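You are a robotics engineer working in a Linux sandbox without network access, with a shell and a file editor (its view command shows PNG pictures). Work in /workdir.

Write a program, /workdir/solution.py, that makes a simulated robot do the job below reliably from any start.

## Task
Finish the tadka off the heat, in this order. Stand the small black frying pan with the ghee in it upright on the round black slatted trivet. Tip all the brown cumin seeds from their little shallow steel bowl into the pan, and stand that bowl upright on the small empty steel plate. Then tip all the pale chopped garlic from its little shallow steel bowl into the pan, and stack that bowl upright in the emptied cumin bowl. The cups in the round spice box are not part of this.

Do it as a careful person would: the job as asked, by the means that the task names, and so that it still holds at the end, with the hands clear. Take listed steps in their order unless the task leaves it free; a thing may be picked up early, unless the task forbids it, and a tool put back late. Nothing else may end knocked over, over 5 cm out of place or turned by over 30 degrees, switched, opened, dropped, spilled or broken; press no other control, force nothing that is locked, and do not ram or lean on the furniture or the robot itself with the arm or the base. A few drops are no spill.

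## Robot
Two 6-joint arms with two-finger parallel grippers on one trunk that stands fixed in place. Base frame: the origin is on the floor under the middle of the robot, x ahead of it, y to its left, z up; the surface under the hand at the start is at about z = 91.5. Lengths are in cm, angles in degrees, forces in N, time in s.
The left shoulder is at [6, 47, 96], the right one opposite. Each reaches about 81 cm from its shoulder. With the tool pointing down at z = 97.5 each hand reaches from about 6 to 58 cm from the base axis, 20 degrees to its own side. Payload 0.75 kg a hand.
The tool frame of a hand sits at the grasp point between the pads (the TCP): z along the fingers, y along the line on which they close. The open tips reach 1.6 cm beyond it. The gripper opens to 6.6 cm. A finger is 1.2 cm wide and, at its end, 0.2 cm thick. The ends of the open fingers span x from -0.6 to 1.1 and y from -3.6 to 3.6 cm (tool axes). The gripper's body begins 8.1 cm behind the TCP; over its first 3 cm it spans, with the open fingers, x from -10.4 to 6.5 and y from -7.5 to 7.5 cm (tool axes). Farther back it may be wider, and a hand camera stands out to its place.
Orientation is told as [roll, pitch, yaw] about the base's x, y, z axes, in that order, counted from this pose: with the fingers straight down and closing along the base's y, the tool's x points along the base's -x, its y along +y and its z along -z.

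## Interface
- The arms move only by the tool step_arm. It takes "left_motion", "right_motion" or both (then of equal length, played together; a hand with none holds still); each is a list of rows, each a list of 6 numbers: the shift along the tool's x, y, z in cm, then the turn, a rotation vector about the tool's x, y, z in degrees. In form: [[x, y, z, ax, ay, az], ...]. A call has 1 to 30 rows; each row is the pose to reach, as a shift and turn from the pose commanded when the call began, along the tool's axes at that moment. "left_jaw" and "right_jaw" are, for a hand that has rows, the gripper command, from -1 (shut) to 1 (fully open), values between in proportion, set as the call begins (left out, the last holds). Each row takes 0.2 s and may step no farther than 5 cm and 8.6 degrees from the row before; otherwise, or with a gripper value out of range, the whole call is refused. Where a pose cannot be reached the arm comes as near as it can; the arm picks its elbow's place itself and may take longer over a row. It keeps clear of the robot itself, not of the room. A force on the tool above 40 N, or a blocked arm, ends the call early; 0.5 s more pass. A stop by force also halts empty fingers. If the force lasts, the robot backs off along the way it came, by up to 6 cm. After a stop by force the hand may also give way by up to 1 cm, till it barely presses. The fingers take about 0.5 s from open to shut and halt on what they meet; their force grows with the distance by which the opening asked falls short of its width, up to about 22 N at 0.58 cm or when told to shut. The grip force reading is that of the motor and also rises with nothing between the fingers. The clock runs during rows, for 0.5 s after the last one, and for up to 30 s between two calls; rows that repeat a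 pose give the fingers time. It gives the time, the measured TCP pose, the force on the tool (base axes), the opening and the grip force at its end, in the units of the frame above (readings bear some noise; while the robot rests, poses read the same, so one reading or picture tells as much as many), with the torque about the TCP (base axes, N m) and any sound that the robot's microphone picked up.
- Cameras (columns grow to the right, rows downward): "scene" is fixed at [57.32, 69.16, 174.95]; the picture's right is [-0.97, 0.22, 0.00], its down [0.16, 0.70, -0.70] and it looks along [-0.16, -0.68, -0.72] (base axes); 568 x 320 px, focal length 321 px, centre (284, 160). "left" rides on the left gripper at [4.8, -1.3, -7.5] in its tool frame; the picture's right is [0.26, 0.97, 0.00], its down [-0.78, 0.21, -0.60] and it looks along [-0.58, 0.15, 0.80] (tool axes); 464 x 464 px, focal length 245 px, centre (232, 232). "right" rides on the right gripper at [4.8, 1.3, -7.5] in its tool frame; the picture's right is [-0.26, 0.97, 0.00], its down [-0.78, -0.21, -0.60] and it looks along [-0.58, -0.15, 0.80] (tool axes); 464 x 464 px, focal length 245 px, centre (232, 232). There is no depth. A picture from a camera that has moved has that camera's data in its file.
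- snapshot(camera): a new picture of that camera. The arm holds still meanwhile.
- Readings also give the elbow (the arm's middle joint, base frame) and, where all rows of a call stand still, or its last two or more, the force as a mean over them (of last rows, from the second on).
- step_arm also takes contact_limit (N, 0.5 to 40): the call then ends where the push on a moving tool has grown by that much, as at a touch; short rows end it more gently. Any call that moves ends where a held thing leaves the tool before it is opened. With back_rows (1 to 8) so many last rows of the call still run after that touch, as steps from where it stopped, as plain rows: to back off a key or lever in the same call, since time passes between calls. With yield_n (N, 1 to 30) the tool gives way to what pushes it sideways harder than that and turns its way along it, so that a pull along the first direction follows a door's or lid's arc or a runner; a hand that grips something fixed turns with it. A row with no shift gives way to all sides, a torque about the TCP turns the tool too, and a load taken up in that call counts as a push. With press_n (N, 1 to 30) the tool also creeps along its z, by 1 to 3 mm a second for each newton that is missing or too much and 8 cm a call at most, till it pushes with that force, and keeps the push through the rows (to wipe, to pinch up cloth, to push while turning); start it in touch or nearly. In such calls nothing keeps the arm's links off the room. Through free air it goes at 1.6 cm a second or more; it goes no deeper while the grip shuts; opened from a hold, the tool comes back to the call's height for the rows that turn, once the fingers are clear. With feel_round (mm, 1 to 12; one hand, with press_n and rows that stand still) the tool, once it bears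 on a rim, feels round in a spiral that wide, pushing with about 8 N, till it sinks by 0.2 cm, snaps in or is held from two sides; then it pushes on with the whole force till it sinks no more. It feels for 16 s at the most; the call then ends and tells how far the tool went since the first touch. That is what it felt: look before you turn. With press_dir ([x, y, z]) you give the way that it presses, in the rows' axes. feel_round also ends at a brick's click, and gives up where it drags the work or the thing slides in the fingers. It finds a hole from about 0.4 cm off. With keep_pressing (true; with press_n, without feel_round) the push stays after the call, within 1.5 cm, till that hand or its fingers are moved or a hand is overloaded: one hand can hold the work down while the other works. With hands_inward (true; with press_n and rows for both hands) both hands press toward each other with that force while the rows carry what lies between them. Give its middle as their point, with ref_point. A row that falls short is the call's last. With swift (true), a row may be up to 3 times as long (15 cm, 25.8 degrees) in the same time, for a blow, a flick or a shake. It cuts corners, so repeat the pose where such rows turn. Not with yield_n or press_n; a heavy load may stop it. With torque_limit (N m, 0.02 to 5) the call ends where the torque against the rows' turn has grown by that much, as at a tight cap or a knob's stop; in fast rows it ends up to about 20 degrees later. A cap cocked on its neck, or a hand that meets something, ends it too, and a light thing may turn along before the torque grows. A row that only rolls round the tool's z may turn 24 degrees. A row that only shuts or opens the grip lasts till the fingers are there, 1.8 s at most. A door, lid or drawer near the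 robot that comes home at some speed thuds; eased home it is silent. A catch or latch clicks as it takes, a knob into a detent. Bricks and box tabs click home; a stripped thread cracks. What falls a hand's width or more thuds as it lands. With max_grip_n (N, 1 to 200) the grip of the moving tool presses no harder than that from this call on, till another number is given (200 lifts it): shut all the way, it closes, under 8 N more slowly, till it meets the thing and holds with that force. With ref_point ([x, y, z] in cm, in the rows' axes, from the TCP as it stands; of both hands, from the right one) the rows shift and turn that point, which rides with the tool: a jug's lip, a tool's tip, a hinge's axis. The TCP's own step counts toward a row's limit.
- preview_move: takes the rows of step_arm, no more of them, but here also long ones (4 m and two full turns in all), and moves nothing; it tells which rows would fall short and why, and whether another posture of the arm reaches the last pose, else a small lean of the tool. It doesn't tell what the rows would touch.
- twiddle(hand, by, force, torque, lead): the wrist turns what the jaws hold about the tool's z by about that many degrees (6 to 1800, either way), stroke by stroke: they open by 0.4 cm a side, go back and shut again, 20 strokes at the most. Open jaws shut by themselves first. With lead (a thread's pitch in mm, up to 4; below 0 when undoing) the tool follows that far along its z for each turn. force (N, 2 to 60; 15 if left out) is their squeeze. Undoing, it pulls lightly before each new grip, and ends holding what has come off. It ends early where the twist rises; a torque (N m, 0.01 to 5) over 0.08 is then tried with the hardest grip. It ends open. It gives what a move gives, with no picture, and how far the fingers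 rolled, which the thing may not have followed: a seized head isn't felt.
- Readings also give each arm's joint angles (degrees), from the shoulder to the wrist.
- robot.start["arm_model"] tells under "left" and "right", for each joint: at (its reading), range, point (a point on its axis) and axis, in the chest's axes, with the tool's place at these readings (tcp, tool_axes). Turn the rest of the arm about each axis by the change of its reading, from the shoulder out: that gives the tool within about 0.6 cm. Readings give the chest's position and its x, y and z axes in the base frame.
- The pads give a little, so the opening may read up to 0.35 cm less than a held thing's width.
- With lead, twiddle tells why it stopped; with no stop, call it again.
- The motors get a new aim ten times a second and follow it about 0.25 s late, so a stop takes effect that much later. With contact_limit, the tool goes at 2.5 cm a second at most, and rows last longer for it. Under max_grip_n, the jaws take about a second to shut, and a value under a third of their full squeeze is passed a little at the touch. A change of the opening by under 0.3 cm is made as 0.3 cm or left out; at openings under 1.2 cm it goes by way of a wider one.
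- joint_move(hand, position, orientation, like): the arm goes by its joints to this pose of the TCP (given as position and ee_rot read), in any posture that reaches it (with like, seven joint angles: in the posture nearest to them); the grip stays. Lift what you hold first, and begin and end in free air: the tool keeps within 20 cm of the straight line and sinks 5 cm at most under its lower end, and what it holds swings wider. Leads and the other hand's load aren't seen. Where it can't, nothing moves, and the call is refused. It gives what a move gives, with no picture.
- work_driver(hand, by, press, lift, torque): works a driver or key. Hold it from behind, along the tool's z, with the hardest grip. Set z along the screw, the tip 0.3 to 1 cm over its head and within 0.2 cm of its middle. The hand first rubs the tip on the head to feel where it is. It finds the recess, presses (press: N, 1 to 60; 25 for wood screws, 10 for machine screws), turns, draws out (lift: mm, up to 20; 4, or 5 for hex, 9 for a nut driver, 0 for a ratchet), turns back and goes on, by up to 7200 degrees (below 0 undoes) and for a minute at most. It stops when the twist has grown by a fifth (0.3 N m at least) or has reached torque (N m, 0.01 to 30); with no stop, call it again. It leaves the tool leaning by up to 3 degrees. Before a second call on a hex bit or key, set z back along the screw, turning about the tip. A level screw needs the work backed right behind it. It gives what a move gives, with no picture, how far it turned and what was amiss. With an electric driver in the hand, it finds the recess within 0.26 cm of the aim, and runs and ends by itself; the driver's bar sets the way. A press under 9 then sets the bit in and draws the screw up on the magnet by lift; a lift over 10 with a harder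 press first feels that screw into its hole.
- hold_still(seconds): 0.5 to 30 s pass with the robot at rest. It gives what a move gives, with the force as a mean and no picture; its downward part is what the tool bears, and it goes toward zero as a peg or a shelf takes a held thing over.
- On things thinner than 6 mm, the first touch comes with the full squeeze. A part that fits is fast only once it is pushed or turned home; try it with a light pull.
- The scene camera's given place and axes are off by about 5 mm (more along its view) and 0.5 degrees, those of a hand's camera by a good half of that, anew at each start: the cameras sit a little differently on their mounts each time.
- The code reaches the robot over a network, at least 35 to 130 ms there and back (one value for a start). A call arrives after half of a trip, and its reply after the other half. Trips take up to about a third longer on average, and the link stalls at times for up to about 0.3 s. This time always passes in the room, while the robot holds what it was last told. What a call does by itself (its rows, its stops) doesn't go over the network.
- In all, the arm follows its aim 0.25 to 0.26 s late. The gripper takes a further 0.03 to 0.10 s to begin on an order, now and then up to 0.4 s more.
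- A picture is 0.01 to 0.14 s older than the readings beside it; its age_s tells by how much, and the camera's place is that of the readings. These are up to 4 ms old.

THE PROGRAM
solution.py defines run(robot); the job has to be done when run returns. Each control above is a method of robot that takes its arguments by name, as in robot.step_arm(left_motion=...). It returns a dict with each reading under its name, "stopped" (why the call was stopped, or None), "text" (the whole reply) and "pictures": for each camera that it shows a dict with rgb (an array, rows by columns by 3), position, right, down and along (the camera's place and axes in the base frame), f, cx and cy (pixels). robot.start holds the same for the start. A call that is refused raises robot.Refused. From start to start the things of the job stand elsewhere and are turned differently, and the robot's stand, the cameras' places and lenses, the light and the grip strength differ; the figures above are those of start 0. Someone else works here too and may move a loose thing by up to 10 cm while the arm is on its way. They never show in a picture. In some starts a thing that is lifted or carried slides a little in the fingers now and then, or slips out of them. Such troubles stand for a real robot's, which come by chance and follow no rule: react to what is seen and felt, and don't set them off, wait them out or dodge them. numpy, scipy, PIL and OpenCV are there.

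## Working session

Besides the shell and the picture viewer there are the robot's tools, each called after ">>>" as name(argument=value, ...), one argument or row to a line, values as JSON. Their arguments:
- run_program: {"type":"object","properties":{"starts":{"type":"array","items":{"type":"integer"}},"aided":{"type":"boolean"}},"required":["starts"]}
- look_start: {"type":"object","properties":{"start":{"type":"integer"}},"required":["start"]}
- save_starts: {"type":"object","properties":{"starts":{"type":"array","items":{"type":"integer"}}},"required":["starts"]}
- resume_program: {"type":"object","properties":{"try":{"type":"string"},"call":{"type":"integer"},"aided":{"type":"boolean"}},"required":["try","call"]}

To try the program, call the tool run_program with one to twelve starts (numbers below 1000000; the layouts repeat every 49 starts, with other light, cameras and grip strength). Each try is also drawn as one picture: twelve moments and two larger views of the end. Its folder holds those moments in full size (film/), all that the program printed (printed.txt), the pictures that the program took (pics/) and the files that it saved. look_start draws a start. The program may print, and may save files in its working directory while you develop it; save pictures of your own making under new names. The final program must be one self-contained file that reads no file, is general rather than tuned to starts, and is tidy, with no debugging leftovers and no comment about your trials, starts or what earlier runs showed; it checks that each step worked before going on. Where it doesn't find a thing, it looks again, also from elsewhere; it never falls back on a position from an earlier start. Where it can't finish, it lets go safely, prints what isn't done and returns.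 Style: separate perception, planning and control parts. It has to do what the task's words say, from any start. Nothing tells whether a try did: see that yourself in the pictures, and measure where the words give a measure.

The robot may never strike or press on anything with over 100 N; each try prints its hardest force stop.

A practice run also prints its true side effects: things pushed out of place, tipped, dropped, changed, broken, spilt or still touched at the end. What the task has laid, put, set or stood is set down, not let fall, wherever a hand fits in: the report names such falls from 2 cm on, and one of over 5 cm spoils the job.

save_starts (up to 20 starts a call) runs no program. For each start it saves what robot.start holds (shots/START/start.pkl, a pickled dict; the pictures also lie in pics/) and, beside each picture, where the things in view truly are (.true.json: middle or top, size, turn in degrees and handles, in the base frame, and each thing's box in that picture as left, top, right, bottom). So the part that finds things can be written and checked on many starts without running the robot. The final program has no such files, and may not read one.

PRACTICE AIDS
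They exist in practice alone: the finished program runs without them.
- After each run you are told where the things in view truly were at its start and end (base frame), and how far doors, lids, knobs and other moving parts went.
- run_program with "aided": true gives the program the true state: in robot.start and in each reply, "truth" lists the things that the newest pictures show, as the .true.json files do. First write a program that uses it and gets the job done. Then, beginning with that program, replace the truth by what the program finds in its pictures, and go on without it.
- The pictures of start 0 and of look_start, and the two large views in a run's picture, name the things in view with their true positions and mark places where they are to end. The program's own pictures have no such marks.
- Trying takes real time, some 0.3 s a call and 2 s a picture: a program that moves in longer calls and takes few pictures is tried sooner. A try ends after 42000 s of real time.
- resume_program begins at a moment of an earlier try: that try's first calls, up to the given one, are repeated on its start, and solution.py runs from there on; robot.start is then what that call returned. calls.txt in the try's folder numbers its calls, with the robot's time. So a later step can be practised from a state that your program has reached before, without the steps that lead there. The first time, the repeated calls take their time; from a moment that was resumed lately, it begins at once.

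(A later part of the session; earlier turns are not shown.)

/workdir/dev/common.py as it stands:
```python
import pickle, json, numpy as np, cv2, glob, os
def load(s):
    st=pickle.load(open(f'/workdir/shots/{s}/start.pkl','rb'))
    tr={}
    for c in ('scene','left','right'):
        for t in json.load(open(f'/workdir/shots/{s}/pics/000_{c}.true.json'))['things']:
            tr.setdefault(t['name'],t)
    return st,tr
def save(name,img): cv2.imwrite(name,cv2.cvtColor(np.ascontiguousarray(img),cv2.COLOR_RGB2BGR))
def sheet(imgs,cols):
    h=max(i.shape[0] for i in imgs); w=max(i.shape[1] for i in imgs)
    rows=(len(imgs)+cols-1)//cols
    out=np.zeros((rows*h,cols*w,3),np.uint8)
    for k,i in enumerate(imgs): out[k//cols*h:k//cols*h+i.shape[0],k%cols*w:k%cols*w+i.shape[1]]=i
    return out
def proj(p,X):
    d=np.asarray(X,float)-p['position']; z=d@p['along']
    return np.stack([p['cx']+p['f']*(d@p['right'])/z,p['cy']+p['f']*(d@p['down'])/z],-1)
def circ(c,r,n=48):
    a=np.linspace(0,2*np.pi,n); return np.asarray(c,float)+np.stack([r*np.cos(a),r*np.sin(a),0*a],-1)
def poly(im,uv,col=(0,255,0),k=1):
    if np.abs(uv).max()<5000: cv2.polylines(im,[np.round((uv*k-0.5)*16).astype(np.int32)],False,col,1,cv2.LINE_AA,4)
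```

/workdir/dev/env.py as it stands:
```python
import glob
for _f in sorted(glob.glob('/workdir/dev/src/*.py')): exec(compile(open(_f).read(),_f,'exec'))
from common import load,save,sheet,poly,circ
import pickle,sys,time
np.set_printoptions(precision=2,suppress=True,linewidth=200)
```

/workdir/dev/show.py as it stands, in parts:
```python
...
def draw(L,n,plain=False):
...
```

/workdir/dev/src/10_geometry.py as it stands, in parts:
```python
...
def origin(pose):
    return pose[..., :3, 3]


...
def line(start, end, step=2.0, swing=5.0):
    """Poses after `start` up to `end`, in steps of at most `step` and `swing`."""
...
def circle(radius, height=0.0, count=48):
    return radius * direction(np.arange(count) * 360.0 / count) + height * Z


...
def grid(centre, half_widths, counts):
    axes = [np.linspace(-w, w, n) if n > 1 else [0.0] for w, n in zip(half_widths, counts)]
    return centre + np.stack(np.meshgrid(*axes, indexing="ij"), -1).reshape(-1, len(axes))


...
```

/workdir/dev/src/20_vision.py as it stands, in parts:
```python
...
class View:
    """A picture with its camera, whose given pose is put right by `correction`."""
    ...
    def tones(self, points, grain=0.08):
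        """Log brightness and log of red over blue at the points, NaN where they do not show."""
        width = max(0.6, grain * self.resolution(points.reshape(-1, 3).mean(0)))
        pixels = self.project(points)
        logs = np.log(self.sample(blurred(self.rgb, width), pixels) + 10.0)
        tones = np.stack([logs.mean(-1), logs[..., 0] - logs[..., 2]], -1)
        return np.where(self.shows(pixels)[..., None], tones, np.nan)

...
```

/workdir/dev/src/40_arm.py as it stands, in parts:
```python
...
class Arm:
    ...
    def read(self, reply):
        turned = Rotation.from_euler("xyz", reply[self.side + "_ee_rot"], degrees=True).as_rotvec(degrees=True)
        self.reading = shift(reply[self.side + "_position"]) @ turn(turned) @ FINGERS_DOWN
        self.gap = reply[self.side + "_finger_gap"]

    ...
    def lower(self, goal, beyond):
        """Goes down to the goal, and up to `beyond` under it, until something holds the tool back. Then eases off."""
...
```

```bash
cd /workdir/dev; cat show.py; python show.py 016_start23 '[18,19,20,29]' 2 1.3; cp a.png b.png; python show.py 016_start1 '[14,25,32,21]' 2 1.3
```

```text
# show.py RUN 'list of view numbers' cols scale [plain] -> a.png
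from env import *
K={k.name:k for k in(PAN,TRIVET,PLATE,CUMIN,GARLIC,EMPTY_BOWL)}
def draw(L,n,plain=False):
    e=L[n]; v=View(e['picture'],e['correction']); im=np.ascontiguousarray(e['picture']['rgb']).copy()
    if not plain:
        for name,p,a in e['fits']:
            if p is None: continue
            o=K[name].outline
            if name=='pan': o=np.concatenate([o,HANDLE])
            for q in v.project(apply(p,o.mean(1))):
                if np.abs(q).max()<3000: cv2.circle(im,tuple(np.round(q).astype(int)),1,(0,255,0),-1)
    cv2.putText(im,'#%d %.0fs'%(n,e['t']),(4,20),0,.7,(255,0,0),2)
    return im
if __name__=='__main__':
    L=pickle.load(open(glob.glob('/workdir/runs/%s*/log.pkl'%sys.argv[1])[0],'rb'))
    s=float(sys.argv[4]); ims=[cv2.resize(draw(L,n,len(sys.argv)>5),None,fx=s,fy=s,interpolation=cv2.INTER_AREA if s<1 else cv2.INTER_CUBIC) for n in eval(sys.argv[2]) if n<len(L)]
    save('a.png',sheet(ims,int(sys.argv[3])))
```

View /workdir/dev/b.png

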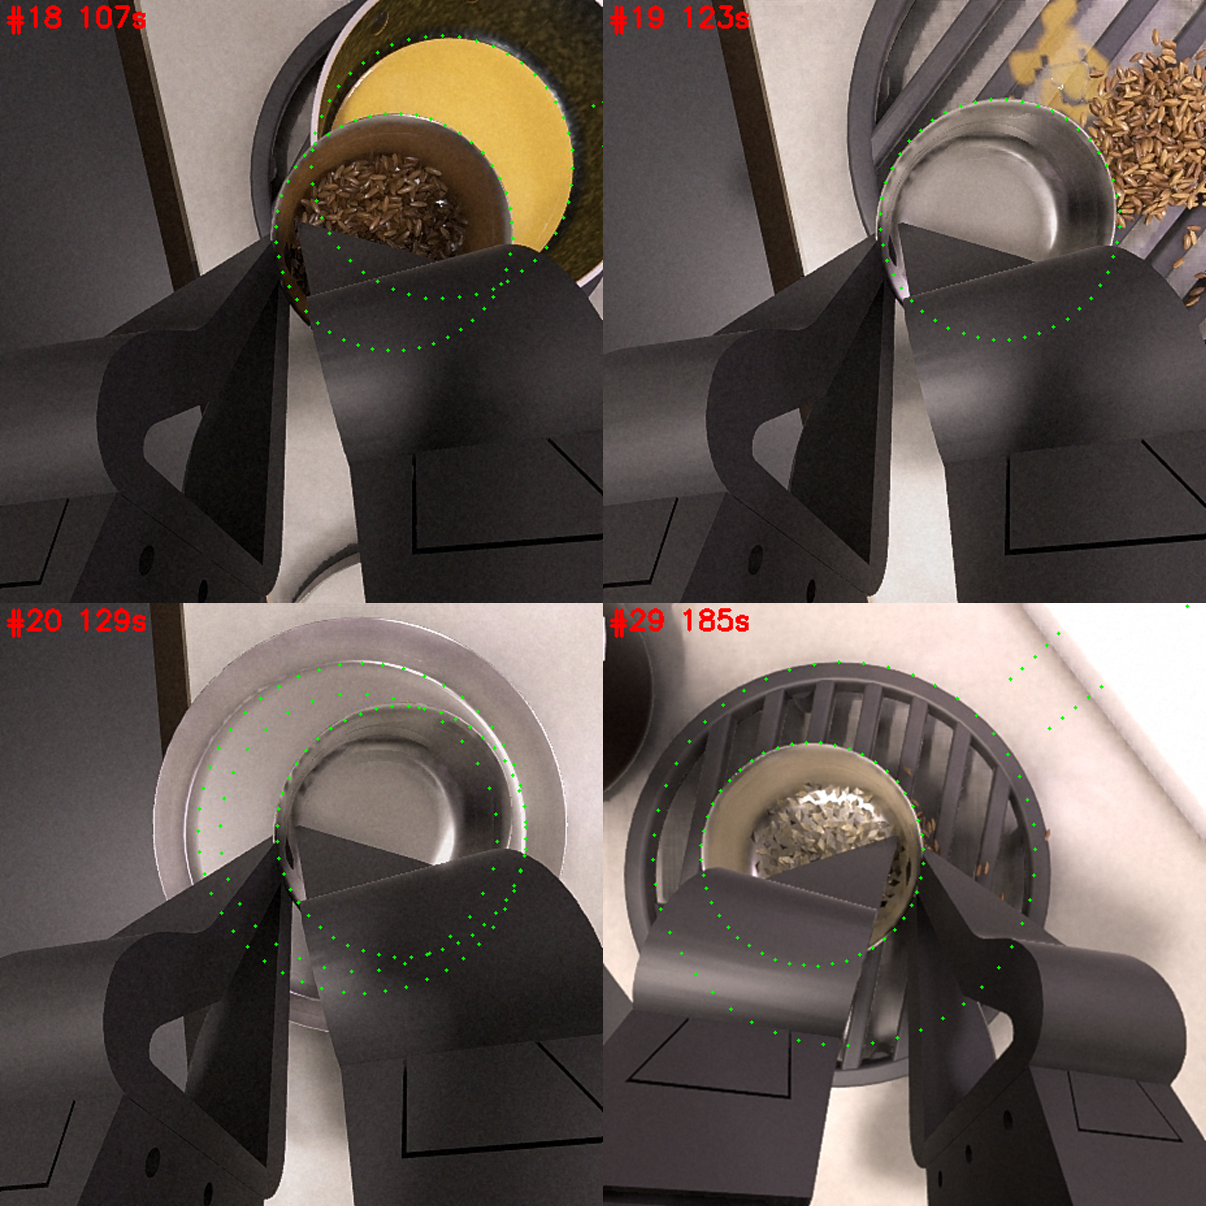

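View /workdir/dev/a.png

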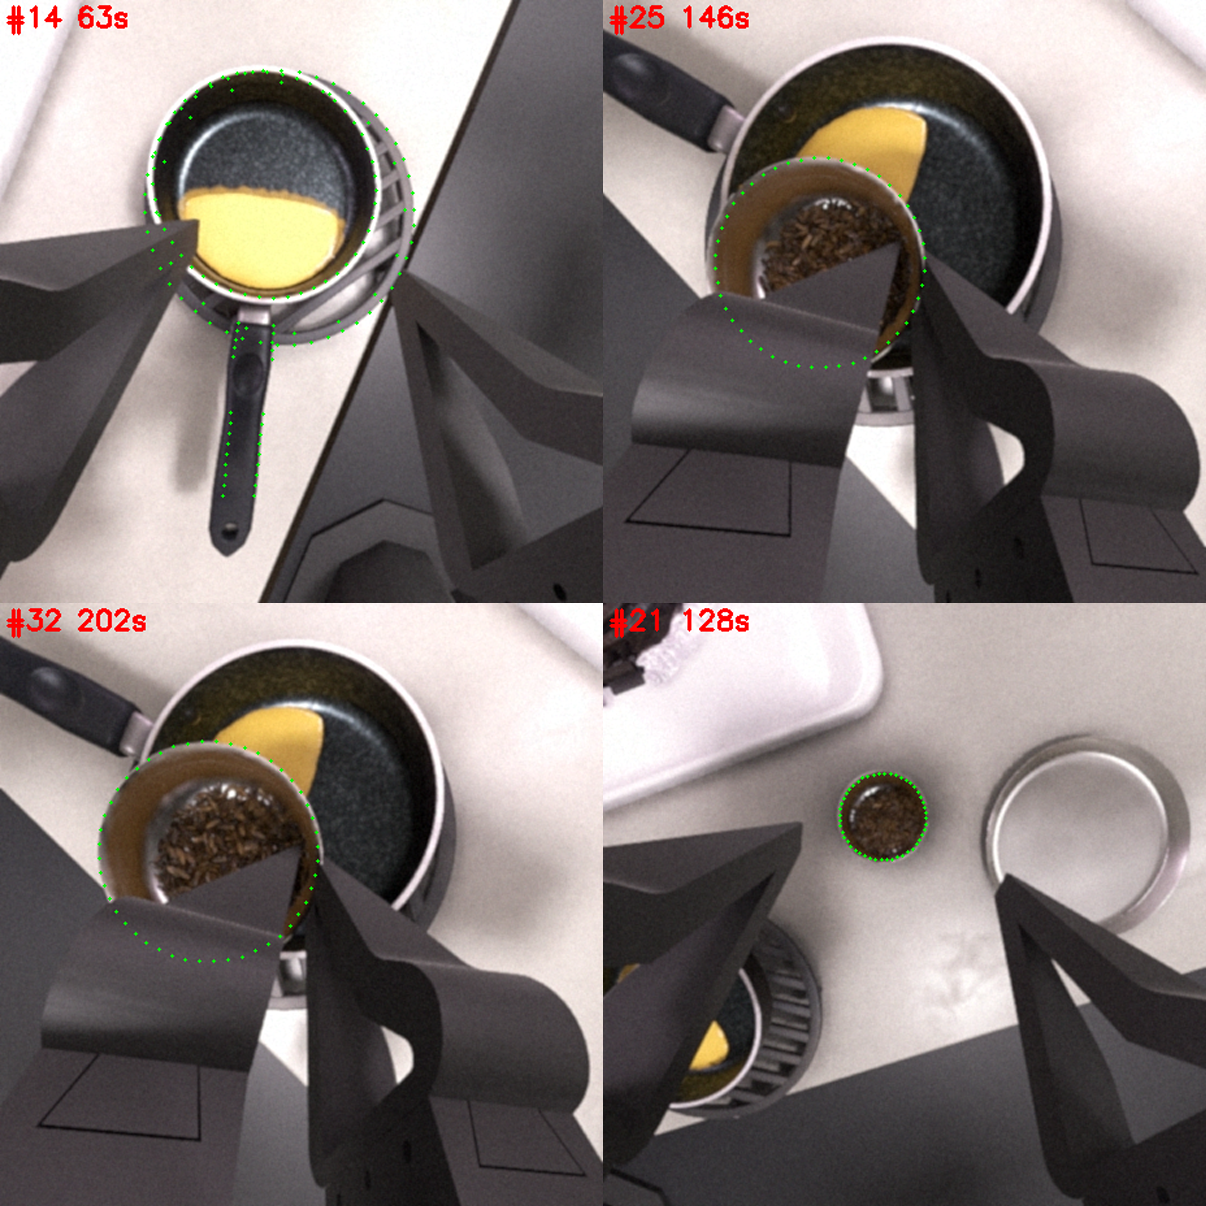

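View /workdir/runs/016_start23/film.png

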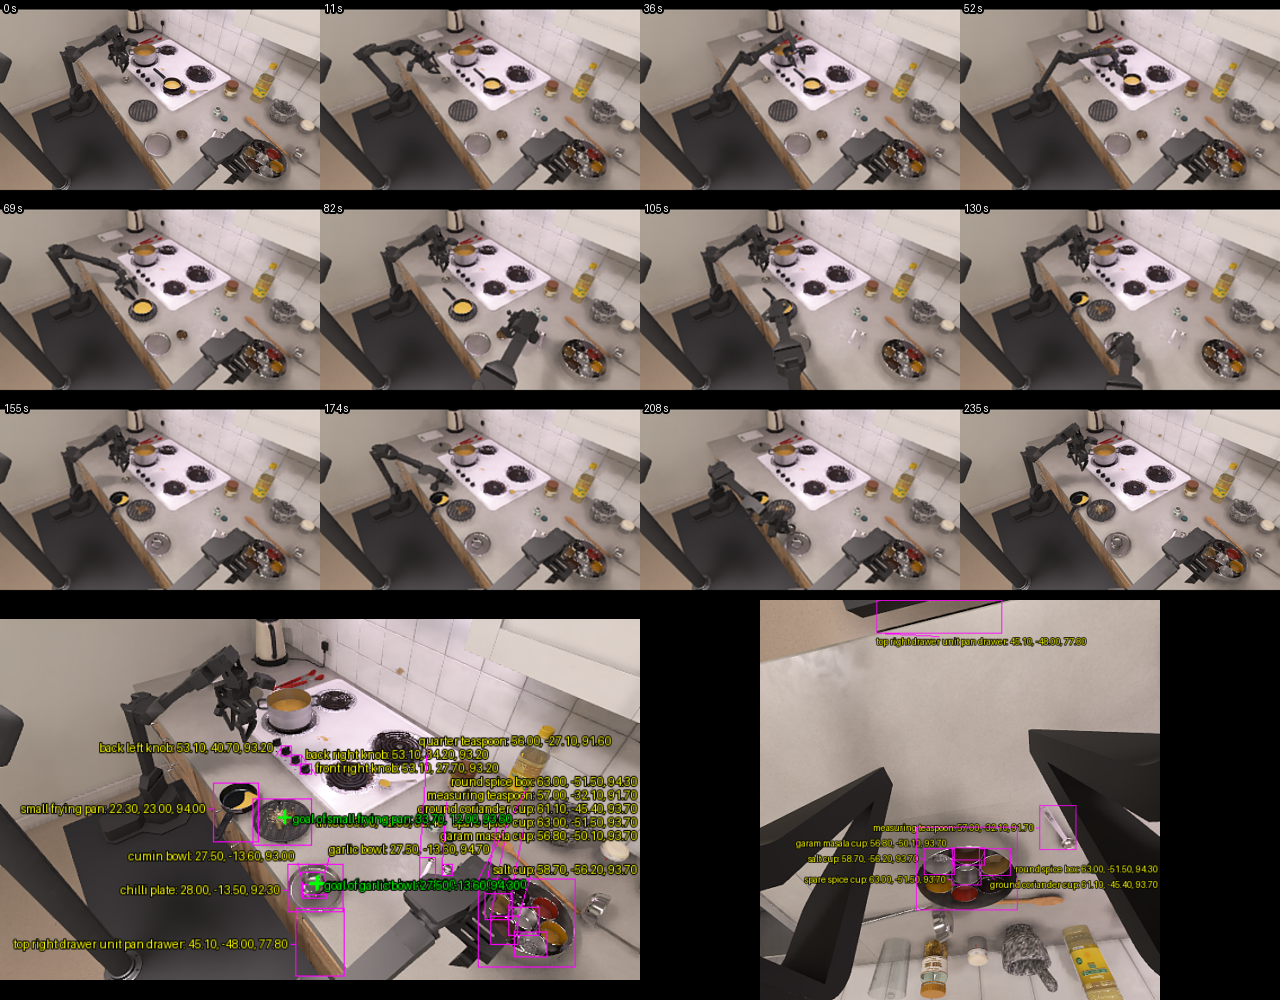

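```bash
cd /workdir; cut -c1-170 runs/016_start26/dev.txt | grep -v "sight #[0-9] " | head -40; echo ------; cut -c1-170 runs/016_start34/dev.txt | grep -v "sight #[0-9] " | head -70
```

```text
 none #2 plate [48.  0. 93.] [np.float64(34.0), np.float64(58.0), 0.0]
 9 move_pan
  9 inspect left trivet  (17.0,12.0,7.0)
   hand_error [-1.6  2.6 -3.4] disagree 0.06
   = [39.2 13.9 93.3]@0 skew [-1.6  2.6 -3.4] h -0.75 bias [-0.51  0.28]
  28 inspect left pan  (14.0,9.5,5.0)
   hand_error [ 2.3 -0.3  1.3] disagree 0.28
   sight #10 pan [66.7 12.4 96.7]@89 moved 0.7 true [67.9  12.69 96.4 ] yaw 96.0 tilt 0
   sight #11 pan [66.9 12.4 96.6]@91 moved 0.2 true [67.9  12.69 96.4 ] yaw 96.0 tilt 0
   sight #12 pan [67.  12.3 96.3]@91 moved 0.2 true [67.9  12.69 96.4 ] yaw 96.0 tilt 0
   hand_error [1.8 0.8 0.7] disagree 0.02
   = [67.2 12.2 96.4]@91 skew [ 0.2  3.3 -2.7] h -0.94 bias [-0.36  0.93]
  60 inspect left pan  (14.0,9.5,5.0)
   sight #13 pan [68.6 12.5 96.5]@123 moved 1.5 true [68.01 12.95 96.4 ] yaw 125.0 tilt 0
   sight #14 pan [68.5 12.5 96.4]@123 moved 0.2 true [68.01 12.95 96.4 ] yaw 125.0 tilt 0
   sight #15 pan [68.3 12.6 96.6]@122 moved 0.2 true [68.01 12.95 96.4 ] yaw 125.0 tilt 0
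   hand_error [-1.2 -2.  -0.1] disagree 0.03
   = [68.1 12.6 96.4]@122 skew [-1.1  1.3 -2.8] h -0.90 bias [-0.36  0.93]
  shut gap 1.7
  match 1.75  grip #16 [-0.15 -0.08 -0.96] [  0.8 -10.2   0. ] gap 1.7 at [68.23 12.49 99.39] tilt 11 true [ 68.11  13.05 100.4 ] yaw 125.0 tilt 9
  . l [34.4 20.7 98.8] err [-0.1   0.13  1.85] slack 2.9  None
  match 1.64  grip #17 [-0.13 -0.05 -1.07] [  1.  -10.2   0.1] gap 1.7 at [ 38.99  13.88 100.28] tilt 1 true [ 39.09  14.56 100.1 ] yaw 128.0 tilt 1
  sight #17 trivet [39.1 13.6 93.3]@0 moved 0.4 true [39.4 14.  93.3] yaw 59.0 tilt 0
  87 set_down [39.1 13.6 96.6]@125
   lowered to [0.17 0.12 0.05]
   release true [39.58 14.73 96.5 ] yaw 129.0 tilt 2
   ends p [39.58 14.63 96.5 ] yaw 129.0 tilt 0 c [ 44.3 -35.6  93.7] yaw -39.0 tilt 0 g [39.6 36.2 93.7] yaw -100.0 tilt 0
  sight #18 pan [39.8 14.8 96.3]@125 moved 1.1 true [39.58 14.63 96.5 ] yaw 129.0 tilt 0
  sight #18 trivet [39.4 14.3 93.3]@0 moved 0.8 true [39.3 13.9 93.3] yaw 60.0 tilt 0
 102 tip cumin bowl
  111 plan_relay cumin bowl  
   !! no place to pass the cumin bowl on
  !! no place to pass the cumin bowl on
 111 recover
 111 tip cumin bowl
  111 plan_relay cumin bowl  
   !! no place to pass the cumin bowl on
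  !! no place to pass the cumin bowl on
 111 recover
 111 tip cumin bowl
------
 0 move_pan
  0 inspect left trivet  (17.0,12.0,7.0)
   hand_error [ 2.1 -1.6  1.4] disagree 0.01
   = [28.8 -2.4 93.3]@0 skew [ 2.1 -1.6  1.4] h 0.22 bias [-0.89 -0.07]
  13 inspect left pan  (14.0,9.5,5.0)
   hand_error [-1.9  2.   0.4] disagree 0.02
   = [63.6 12.3 96.4]@102 skew [0.1 0.4 1.8] h 0.26 bias [-1.3   0.28]
  shut gap 1.79
  match 1.70  grip #9 [ 0.17 -0.19 -0.34] [ 1.2 -2.5 -0. ] gap 1.79 at [ 63.78  12.46 100.12] tilt 3 true [ 62.93  12.71 100.4 ] yaw 98.0 tilt 4
  match 1.56  grip #10 [ 0.33 -0.16 -1.84] [  1.3 -13.1  -0.1] gap 1.79 at [28.98 -2.18 98.87] tilt 11 true [ 28.48  -1.46 100.3 ] yaw 60.0 tilt 11
  sight #10 trivet [29.  -2.6 93.1]@0 moved 0.3 true [28.6 -2.  93.3] yaw 92.0 tilt 0
  42 set_down [29.  -2.6 96.4]@64
   lowered to [-0.06  0.09 -0.24]
   release true [28.58 -2.02 96.5 ] yaw 61.0 tilt 1
   ends p [28.48 -2.02 96.5 ] yaw 61.0 tilt 0 c [ 46.  -31.5  93.7] yaw 100.0 tilt 0 g [30.  18.3 93.7] yaw 11.0 tilt 0
  sight #11 pan [28.8 -2.6 96.8]@66 moved 0.3 true [28.48 -2.02 96.5 ] yaw 61.0 tilt 0
  sight #11 trivet [28.5 -2.8 93.3]@0 moved 0.6 true [28.6 -2.  93.3] yaw 92.0 tilt 0
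 57 tip cumin bowl
  64 take (right,1) cumin bowl
   64 inspect right cumin bowl  (14.0,9.0,4.2)
    . r [ 42.2 -32.9 107.7] err [-0.06 -0.02 -0.21] slack -0.9  None
    sight #13 cumin bowl [ 45.6 -31.8  92.6]@0 moved 0.7 true [ 46.  -31.5  93.7] yaw 100.0 tilt 0
    sight #14 cumin bowl [ 45.7 -31.4  93.9]@0 moved 0.4 true [ 46.  -31.5  93.7] yaw 100.0 tilt 0
    sight #15 cumin bowl [ 45.7 -31.2  93.8]@0 moved 0.3 true [ 46.  -31.5  93.7] yaw 100.0 tilt 0
    hand_error [0.6 3.  1.2] disagree 0.01
    = [ 45.8 -30.9  93.7]@0 skew [0.6 3.  1.2] h -0.65 bias [-1.08 -0.13]
   shut gap 0.42
   shut gap 0.46
   match 1.32   grip #16 [0.02 0.35 0.19] [ 0. -0. -0.] gap 0.46 at [ 45.46 -30.76  95.87] tilt 0 true [ 45.4 -31.   95.8] yaw 99.0 tilt 4
  match 1.25  grip #17 [-0.22  0.58  0.52] [ 0.  0. -0.] gap 0.46 at [ 22.96  -6.22 101.17] tilt 1 true [ 23.   -5.6 100.8] yaw 140.0 tilt 4
  none #17 pan [28.76 -2.61 96.84] [2.0, 2.0, 1.3]
  sight #17 pan [26.  -4.3 99.3]@66 moved 3.2 true [28.48 -2.02 96.5 ] yaw 61.0 tilt 0
  match 1.27  grip #18 [-0.16  0.59  0.39] [-0. -0. -0.] gap 0.46 at [ 20.19  -7.62 103.24] tilt 0 true [ 20.1  -7.  103. ] yaw 143.0 tilt 4
  sight #18 pan [25.2 -4.  98.7]@66 moved 0.8 true [28.48 -2.02 96.5 ] yaw 61.0 tilt 0
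  food #19 False
  match 1.23  grip #19 [-0.08  0.63  0.59] [ 0. -0. -0.] gap 0.46 at [ 19.43  -7.62 103.4 ] tilt 0 true [ 19.4  -7.1 102.9] yaw 144.0 tilt 4
 109 put cumin bowl
  match 1.11  grip #20 [-0.14  0.57  0.52] [ 0.  0. -0.] gap 0.46 at [ 30.88 -23.79  96.69] tilt 0 true [ 31.2 -23.7  96.2] yaw 120.0 tilt 4
  sight #20 plate [ 29.3 -21.8  93.2]@0 moved 2.6 true [ 29.7  -22.    93.05] yaw -172.0 tilt 0
  match 1.07  grip #21 [-0.32  0.66  0.81] [ 0. -0. -0.] gap 0.46 at [ 29.18 -22.01  97.12] tilt 0 true [ 29.5 -21.7  96.3] yaw 125.0 tilt 3
  sight #21 plate [ 29.4 -21.8  93.1]@0 moved 0.1 true [ 29.7  -22.    93.05] yaw -172.0 tilt 0
  114 set_down [ 29.4 -21.8  94.2]@85
   lowered to [0.02 0.06 0.8 ]
   release true [ 29.8 -21.5  94.2] yaw 124.0 tilt 4
   ends p [28.48 -2.02 96.5 ] yaw 61.0 tilt 0 c [ 29.8 -21.5  94.1] yaw 125.0 tilt 0 g [30.  18.3 93.7] yaw 11.0 tilt 0
  sight #22 cumin bowl [ 29.4 -21.3  93.9]@85 moved 0.5 true [ 29.8 -21.5  94.1] yaw 125.0 tilt 0
  sight #22 plate [ 29.2 -21.9  93.2]@0 moved 0.2 true [ 29.7  -22.    93.05] yaw -172.0 tilt 0
 128 tip garlic bowl
  . r [ 24.8 -15.  121.7] err [ 0.23  0.06 -0.19] slack -0.9  None
  134 take (left,1) garlic bowl
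   134 inspect left garlic bowl  (14.0,9.0,4.2)
    sight #24 garlic bowl [30.  17.1 93.1]@0 moved 1.1 true [30.  18.3 93.7] yaw 11.0 tilt 0
    !! the garlic bowl is out of the left hand's reach
   !! the garlic bowl is out of the left hand's reach
  !! the garlic bowl is out of the left hand's reach
 144 recover
 144 tip garlic bowl
  151 take (left,1) garlic bowl
   151 inspect left garlic bowl  (14.0,9.0,4.2)
    !! the garlic bowl is out of the left hand's reach
   !! the garlic bowl is out of the left hand's reach
  !! the garlic bowl is out of the left hand's reach
 151 recover
 151 tip garlic bowl
  151 take (left,1) garlic bowl
   151 inspect left garlic bowl  (14.0,9.0,4.2)
    !! the garlic bowl is out of the left hand's reach
   !! the garlic bowl is out of the left hand's reach
  !! the garlic bowl is out of the left hand's reach
 151 recover
```

```bash
cd /workdir; cut -c1-170 runs/016_start19/dev.txt | grep -v "^ *sight #.*moved 0\.[0-5]" | head -120
```

```text
 0 move_pan
  0 inspect left trivet  (17.0,12.0,7.0)
   sight #3 trivet [47.8  6.5 93.9]@0 moved 1.7 true [48.4  7.5 93.3] yaw -5.0 tilt 0
   hand_error [ 2.9 -2.4  2.9] disagree 0.02
   = [48.7  7.6 93.3]@0 skew [ 2.9 -2.4  2.9] h 0.54 bias [-0.32 -2.15]
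  15 inspect left pan  (14.0,9.5,5.0)
   sight #6 pan [74.1 18.3 97.1]@98 moved 1.3 true [72.9  17.69 96.4 ] yaw 96.0 tilt 0
   . l [ 72.5  27.6 105.5] err [ 0.17  0.   -2.83] slack -0.1  None
   . l [ 72.5  27.6 105.5] err [0.12 0.14 1.69] slack 0.2  None
   >> stopped in row 2 (left hand): the force on the tool passed its limit at 40 N (the readings are from after the stop); the commanded pose is now the measured one []
   sight #8 pan [73.4 18.5 96.7]@98 moved 0.6 true [72.9  17.69 96.4 ] yaw 96.0 tilt 0
   hand_error [-4.7 -1.1 -2.2] disagree 0.10
   = [73.  18.5 96.4]@98 skew [-1.7 -3.5  0.6] h 1.33 bias [-0.4  -2.34]
  45 inspect left pan  (14.0,9.5,5.0)
   sight #9 pan [72.4 17.9 95.1]@132 moved 0.7 true [73.4 18.4 96.4] yaw 135.0 tilt 0
   sight #10 pan [72.7 18.4 96.6]@132 moved 0.6 true [73.4 18.4 96.4] yaw 135.0 tilt 0
   sight #11 pan [73.4 18.6 96.7]@134 moved 0.7 true [73.4 18.4 96.4] yaw 135.0 tilt 0
   hand_error [4.9 1.6 5.3] disagree 0.14
   = [73.6 18.6 96.4]@134 skew [ 3.  -1.8  6. ] h 0.82 bias [-0.4  -2.34]
  >> stopped in row 4 (left hand): the force on the tool passed its limit at 40 N (the readings are from after the stop); the commanded pose is now the measured one []
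  shut gap 1.92
  match 1.36  grip #12 [ 0.12 -0.03 -0.81] [-2.5 -2.9  0. ] gap 1.92 at [73.52 18.8  99.32] tilt 4 true [73.58 18.78 99.6 ] yaw 136.0 tilt 1
  >> stopped in row 3 (left hand): the force on the tool passed its limit at 40 N (the readings are from after the stop); the commanded pose is now the measured one []
  >> stopped in row 3 (left hand): the force on the tool passed its limit at 40 N (the readings are from after the stop); the commanded pose is now the measured one []
  match 1.21  grip #13 [ 0.2   0.02 -1.06] [-2.5 -4.8  0. ] gap 1.92 at [ 48.5    7.64 100.26] tilt 2 true [ 48.59   7.55 100.4 ] yaw 76.0 tilt 6
  none #13 trivet [48.72  7.56 93.3 ] [2.0, 2.0, 1.3]
  none #13 trivet [48.72  7.56 93.3 ] [12.0, 12.0, 1.8]
  !! the trivet is not where it was
 72 recover
  77 set_down [73.6 18.6 96.4]@134
   >> stopped in row 3 (left hand): the force on the tool passed its limit at 40 N (the readings are from after the stop); the commanded pose is now the measured one []
   >> stopped in row 1 (left hand): the force on the tool passed its limit at 40 N (the readings are from after the stop); the commanded pose is now the measured one []
   lowered to [-0.06  0.17  0.48]
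   release true [73.52 18.32 96.7 ] yaw 134.0 tilt 3
   ends p [73.32 18.32 96.4 ] yaw 134.0 tilt 0 c [ 53.2 -26.8  93.7] yaw -127.0 tilt 0 g [44.7 22.8 93.7] yaw -109.0 tilt 0
 100 move_pan
  100 inspect left trivet  (17.0,12.0,7.0)
   sight #15 trivet [49.5  7.7 93. ]@0 moved 1.0 true [48.4  7.5 93.3] yaw -5.0 tilt 0
   hand_error [ 0.5 -0.9 -0.6] disagree 0.03
   = [49.4  8.1 93.3]@0 skew [ 3.5 -2.7  5.4] h 0.50 bias [-0.71 -2.68]
  115 inspect left pan  (14.0,9.5,5.0)
   hand_error [-1.   0.2 -2.4] disagree 0.03
   = [73.6 18.8 96.4]@132 skew [ 2.6 -2.5  3. ] h 0.45 bias [-0.71 -2.68]
  >> stopped in row 1 (left hand): the force on the tool passed its limit at 40 N (the readings are from after the stop); the commanded pose is now the measured one []
  >> stopped in row 1 (left hand): the force on the tool passed its limit at 40 N (the readings are from after the stop); the commanded pose is now the measured one []
  . l [68.  25.  99.2] err [-0.01  0.08 -1.43] slack 0.6  None
  shut gap 1.81
  match 1.68  grip #21 [-0.09 -0.2  -1.47] [ -1.2 -12.4   0.1] gap 1.81 at [73.81 18.9  98.67] tilt 13 true [73.55 18.56 99.9 ] yaw 132.0 tilt 12
  >> stopped in row 3 (left hand): the force on the tool passed its limit at 40 N (the readings are from after the stop); the commanded pose is now the measured one []
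  match 1.54  grip #22 [ 0.05 -0.22 -1.45] [ -1.7 -11.4   0.1] gap 1.81 at [ 49.42   8.17 100.54] tilt 1 true [ 48.79   8.05 100.  ] yaw 76.0 tilt 4
  sight #22 trivet [49.6  7.3 93.8]@0 moved 0.8 true [48.4  7.5 93.3] yaw -5.0 tilt 0
  143 set_down [49.6  7.3 97.1]@77
   lowered to [-0.   -0.14 -0.66]
   release true [48.89  7.05 96.4 ] yaw 76.0 tilt 8
   . l [ 51.2  15.2 100.2] err [-0.07  0.13 -1.66] slack 4.2  None
   ends p [48.79  6.85 96.5 ] yaw 76.0 tilt 0 c [ 53.2 -26.8  93.7] yaw -127.0 tilt 0 g [44.7 22.8 93.7] yaw -109.0 tilt 0
  sight #23 pan [49.4  6.5 96.6]@76 moved 0.7 true [48.79  6.85 96.5 ] yaw 76.0 tilt 0
 161 tip cumin bowl
  167 plan_relay cumin bowl  
   [38.29 -2.4  93.7 ] (right,1) (left,1)
  167 take (right,1) cumin bowl
   167 inspect right cumin bowl  (14.0,9.0,4.2)
    sight #25 cumin bowl [ 53.1 -26.8  93.3]@0 moved 1.1 true [ 53.2 -26.8  93.7] yaw -127.0 tilt 0
    hand_error [ 0.1 -0.7 -0.7] disagree 0.02
    = [ 53.1 -27.   93.7]@0 skew [ 0.1 -0.7 -0.7] h -0.28 bias [-0.43 -2.24]
   shut gap 0.53
   match 1.35   grip #28 [-0.14  0.44  0.12] [-0.  0. -0.] gap 0.52 at [ 52.51 -26.79  95.67] tilt 0 true [ 52.7 -26.7  95.5] yaw -133.0 tilt 3
  match 1.27  grip #29 [-0.24  0.55  0.17] [ 0. -0. -0.] gap 0.52 at [38.41 -2.55 96.77] tilt 1 true [38.7 -2.5 96.6] yaw -102.0 tilt 2
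  192 set_down [38.3 -2.4 93.7]@92
   lowered to [-0.1  -0.1   0.12]
   release true [38.5 -2.4 93.8] yaw -101.0 tilt 2
   ends p [48.79  6.85 96.5 ] yaw 76.0 tilt 0 c [38.4 -2.4 93.7] yaw -101.0 tilt 0 g [44.7 22.8 93.7] yaw -109.0 tilt 0
  202 take (left,1) cumin bowl
   202 inspect left cumin bowl  (14.0,9.0,4.2)
    sight #30 cumin bowl [37.3 -1.9 92.2]@92 moved 1.1 true [38.4 -2.4 93.7] yaw -101.0 tilt 0
    hand_error [ 0.8  2.2 -0.5] disagree 0.02
    = [37.9 -2.  93.7]@92 skew [ 3.4 -0.2  2.6] h -0.76 bias [-0.43 -2.24]
   shut gap 0.56
   match 1.30   grip #33 [ 0.02 -0.27  0.12] [0. 0. 0.] gap 0.55 at [37.42 -2.64 96.06] tilt 0 true [37.7 -2.8 95.8] yaw -99.0 tilt 4
  match 1.38  grip #34 [ 0.15 -0.24  0.19] [0. 0. 0.] gap 0.55 at [ 44.02   6.26 100.97] tilt 0 true [ 44.3   6.1 100.7] yaw -92.0 tilt 4
  sight #34 pan [48.3  7.3 96.7]@76 moved 1.3 true [48.79  6.85 96.5 ] yaw 76.0 tilt 0
  food #35 False
  match 1.21  grip #35 [ 0.2  -0.3   0.08] [ 0. -0.  0.] gap 0.53 at [ 43.16   6.55 100.69] tilt 1 true [ 43.3   6.4 100.6] yaw -69.0 tilt 5
 254 put cumin bowl
  254 plan_relay cumin bowl  
   [38.29 -2.4  93.7 ] (left,1) (right,1)
  match 1.30  grip #36 [ 0.04 -0.2   0.14] [ 0. -0.  0.] gap 0.53 at [38.25 -2.26 96.76] tilt 0 true [38.5 -2.5 96.4] yaw -98.0 tilt 5
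  258 set_down [38.3 -2.4 93.7]@-19
   lowered to [-0.03  0.14  0.36]
   release true [38.6 -2.6 93.8] yaw -100.0 tilt 4
   ends p [48.79  6.85 96.5 ] yaw 76.0 tilt 0 c [38.6 -2.6 93.7] yaw -99.0 tilt 0 g [44.7 22.8 93.7] yaw -109.0 tilt 0
  269 take (right,1) cumin bowl
   269 inspect right cumin bowl  (14.0,9.0,4.2)
    hand_error [ 0.3  0.4 -0.2] disagree 0.04
    = [38.4 -2.5 93.7]@-19 skew [ 0.4 -0.3 -0.8] h -0.53 bias [-0.43 -2.24]
   shut gap 0.55
   match 1.45   grip #40 [-0.19  0.58  0.25] [-0. -0. -0.] gap 0.53 at [37.94 -2.6  95.56] tilt 0 true [38.3 -2.7 95.1] yaw -102.0 tilt 2
  match 1.40  grip #41 [-0.19  0.48  0.06] [ 0. -0.  0.] gap 0.53 at [ 49.26 -12.18  96.42] tilt 0 true [ 49.5 -12.2  96. ] yaw -117.0 tilt 2
  sight #41 plate [ 47.8 -11.   93.4]@0 moved 1.7 true [ 48.   -11.    93.05] yaw -90.0 tilt 0
  match 1.37  grip #42 [-0.21  0.5   0.12] [-0.  0. -0.] gap 0.53 at [ 47.71 -10.91  96.9 ] tilt 0 true [ 47.9 -10.9  96.5] yaw -115.0 tilt 2
  304 set_down [ 47.8 -11.   94.5]@78
   lowered to [-0.15 -0.08 -0.02]
   release true [ 47.9 -11.   94.1] yaw -114.0 tilt 1
   ends p [48.79  6.85 96.5 ] yaw 76.0 tilt 0 c [ 47.9 -11.   94.1] yaw -114.0 tilt 0 g [44.7 22.8 93.7] yaw -109.0 tilt 0
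  sight #43 cumin bowl [ 48.1 -10.8  93.2]@78 moved 0.6 true [ 47.9 -11.   94.1] yaw -114.0 tilt 0
 318 tip garlic bowl
  326 take (left,1) garlic bowl
   326 inspect left garlic bowl  (14.0,9.0,4.2)
    sight #45 garlic bowl [43.7 23.  94.3]@0 moved 1.3 true [44.7 22.8 93.7] yaw -109.0 tilt 0
    hand_error [0.9 1.3 0.1] disagree 0.02
    = [44.  23.3 93.7]@0 skew [4.2 1.1 2.7] h -0.66 bias [-0.06 -2.56]
   shut gap 0.53
   match 1.33   grip #48 [ 0.14 -0.25  0.06] [0. 0. 0.] gap 0.53 at [43.97 22.94 95.7 ] tilt 0 true [44.4 22.6 95.6] yaw -103.0 tilt 3
  match 1.30  grip #49 [ 0.05 -0.24  0.28] [ 0. -0. -0.] gap 0.52 at [ 42.16   7.22 101.1 ] tilt 0 true [ 42.5   7.  100.6] yaw -128.0 tilt 3
  food #50 False
  match 1.30  grip #50 [-0.   -0.24  0.33] [ 0. -0.  0.] gap 0.52 at [ 42.6    7.58 100.87] tilt 1 true [ 43.    7.4 100.3] yaw -128.0 tilt 3
 369 put garlic bowl
  369 plan_relay garlic bowl  
   [38.29 -2.4  93.7 ] (left,1) (right,1)
  match 1.32  grip #51 [ 0.01 -0.22  0.19] [-0. -0.  0.] gap 0.52 at [38.24 -2.41 96.4 ] tilt 0 true [38.6 -2.7 96.1] yaw -127.0 tilt 4
```

```bash
cd /workdir/dev; python - <<'E'
from show import *
def LL(r): return pickle.load(open(glob.glob('/workdir/runs/%s*/log.pkl'%r)[0],'rb'))
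a,b,c=LL('016_start34'),LL('016_start19'),LL('016_start26')
ims=[draw(a,17),draw(a,24),draw(b,13),draw(b,22),draw(b,34),draw(b,43)]
save('a.png',sheet(ims,3))
save('b.png',cv2.resize(draw(c,19,True),None,fx=2,fy=2,interpolation=cv2.INTER_CUBIC))
E
```

```text
(no output)
```

View /workdir/dev/a.png

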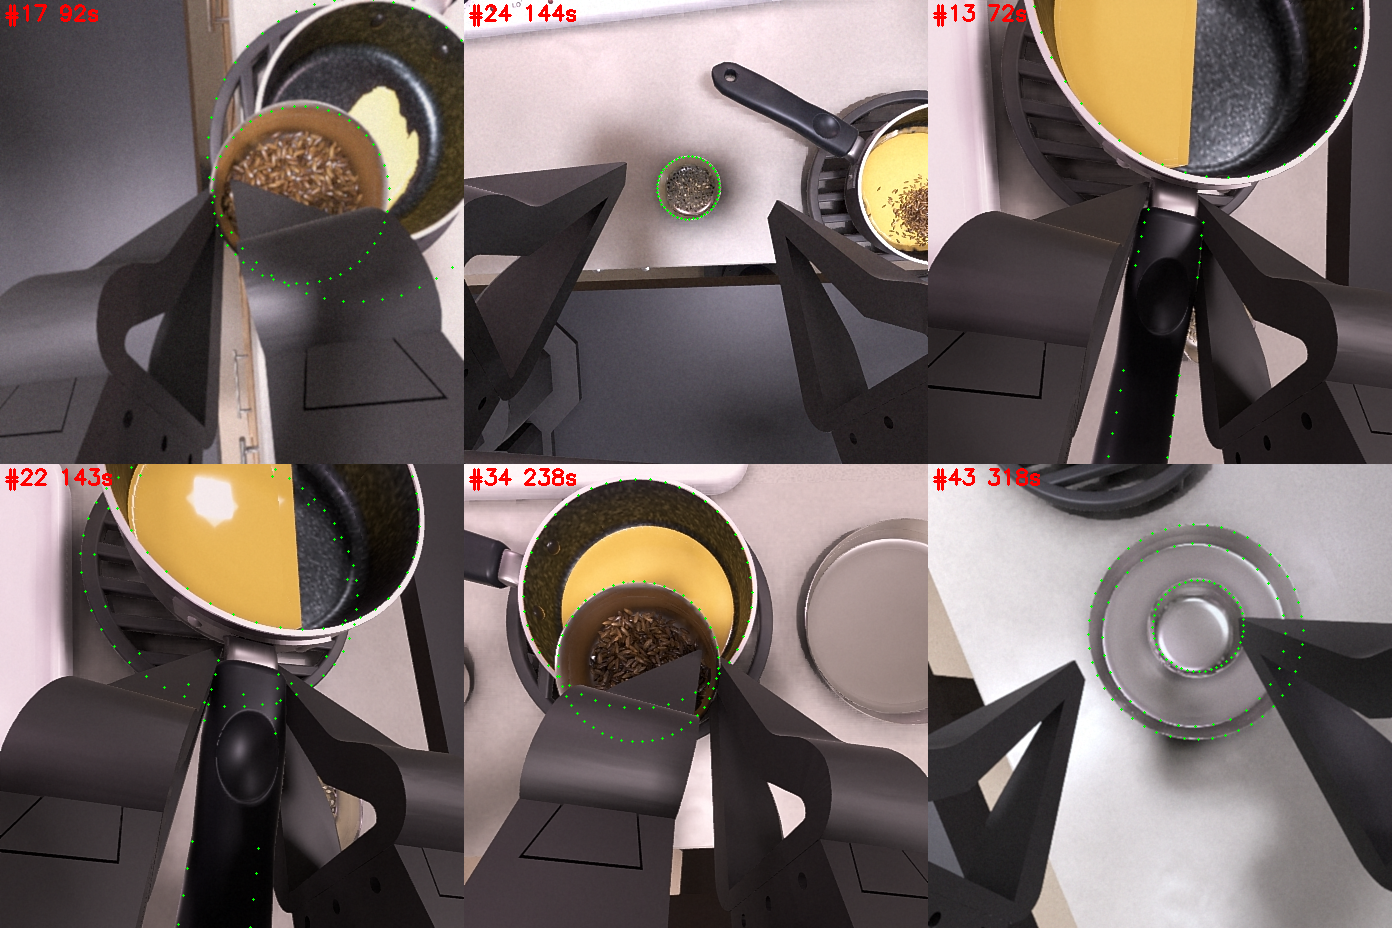

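View /workdir/dev/b.png

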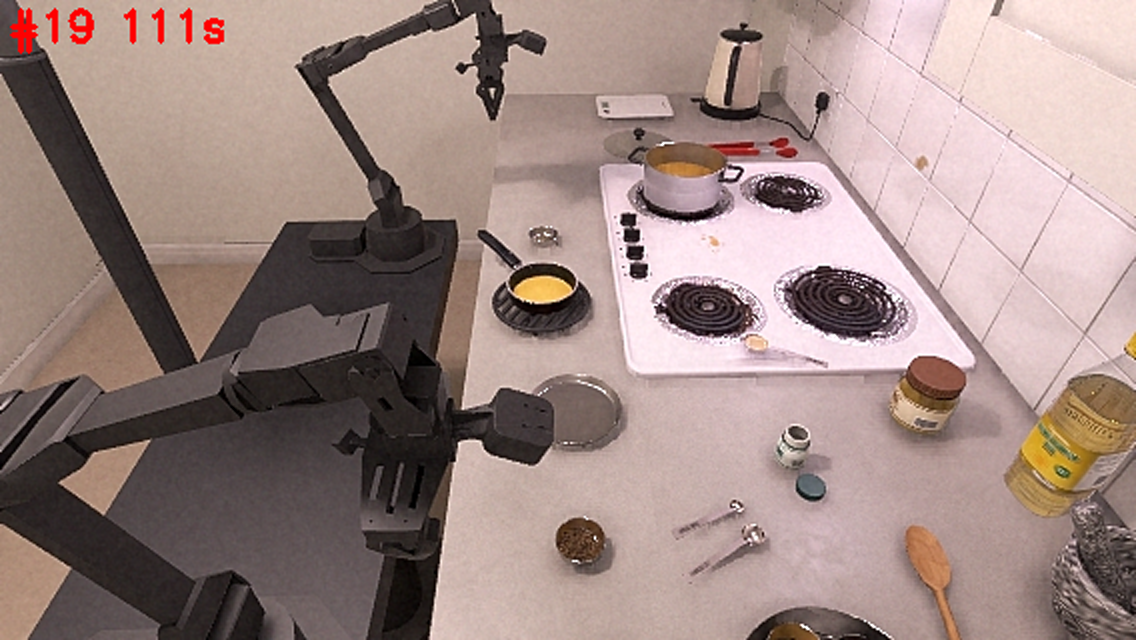

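```bash
cd /workdir/dev
cat env.py; cat > prof.py <<'E'
from show import *
import matplotlib; matplotlib.use('Agg'); import matplotlib.pyplot as plt
fig,ax=plt.subplots(3,1,figsize=(11,10))
rs=np.arange(3.0,11.0,0.05)
for r in sorted(glob.glob('/workdir/runs/01[26]_*/log.pkl')):
    L=pickle.load(open(r,'rb')); done=set()
    for n,e in enumerate(L):
        if 'tool' not in e: continue
        for name,p,a in e['fits']:
            i={'pan':0,'plate':1,'trivet':2}.get(name)
            if i is None or p is None or np.shape(a[0])==(4,4) or e['gap']<6: continue
            key=(name,name=='pan' and origin(p)[0]<55)
            v=View(e['picture'],e['correction']); v.hidden=e['hidden']
            if v.position[2]-p[2,3]>22 or key in done: continue
            done.add(key)
            t=v.tones(origin(p)+np.array([circle(x,0,96) for x in rs]),0.02)
            q=np.nanmedian(t[...,0],1); ax[i].plot(rs,q-q[-1],lw=.8)
for a,t in zip(ax,('pan','plate','trivet')): a.set_title(t); a.grid(); a.set_xticks(np.arange(3,11,.5))
plt.tight_layout(); plt.savefig('a.png',dpi=80)
E
python prof.py 2>&1 | tail -3
```

```text
import glob
for _f in sorted(glob.glob('/workdir/dev/src/*.py')): exec(compile(open(_f).read(),_f,'exec'))
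from common import load,save,sheet,poly,circ
import pickle,sys,time
np.set_printoptions(precision=2,suppress=True,linewidth=200)
    import matplotlib; matplotlib.use('Agg'); import matplotlib.pyplot as plt
    ^^^^^^^^^^^^^^^^^
ModuleNotFoundError: No module named 'matplotlib'
```

```bash
cd /workdir/dev; python - <<'E'
s=open('prof.py').read()
s=s.replace("import matplotlib; matplotlib.use('Agg'); import matplotlib.pyplot as plt\nfig,ax=plt.subplots(3,1,figsize=(11,10))","img=np.full((900,1000,3),255,np.uint8); rng=np.random.default_rng(0)\nfor x in np.arange(3,11,.5): cv2.line(img,(int((x-3)*125),0),(int((x-3)*125),900),(210,210,210),1); cv2.putText(img,str(x),(int((x-3)*125),895),0,.4,(0,0,0),1)")
s=s.replace("ax[i].plot(rs,q-q[-1],lw=.8)","q=np.nan_to_num(q-np.nanmax(q),nan=-2.7); cv2.polylines(img,[np.c_[(rs-3)*125,i*300+10-q*(100 if i!=1 else 250)].astype(np.int32)],False,tuple(map(int,rng.integers(0,200,3))),1)")
s=s[:s.index("for a,t in zip(ax")]+"save('a.png',img)\n"
open('prof.py','w').write(s)
E
python prof.py 2>&1 | grep -v Warn | tail -3
```

```text
(no output)
```

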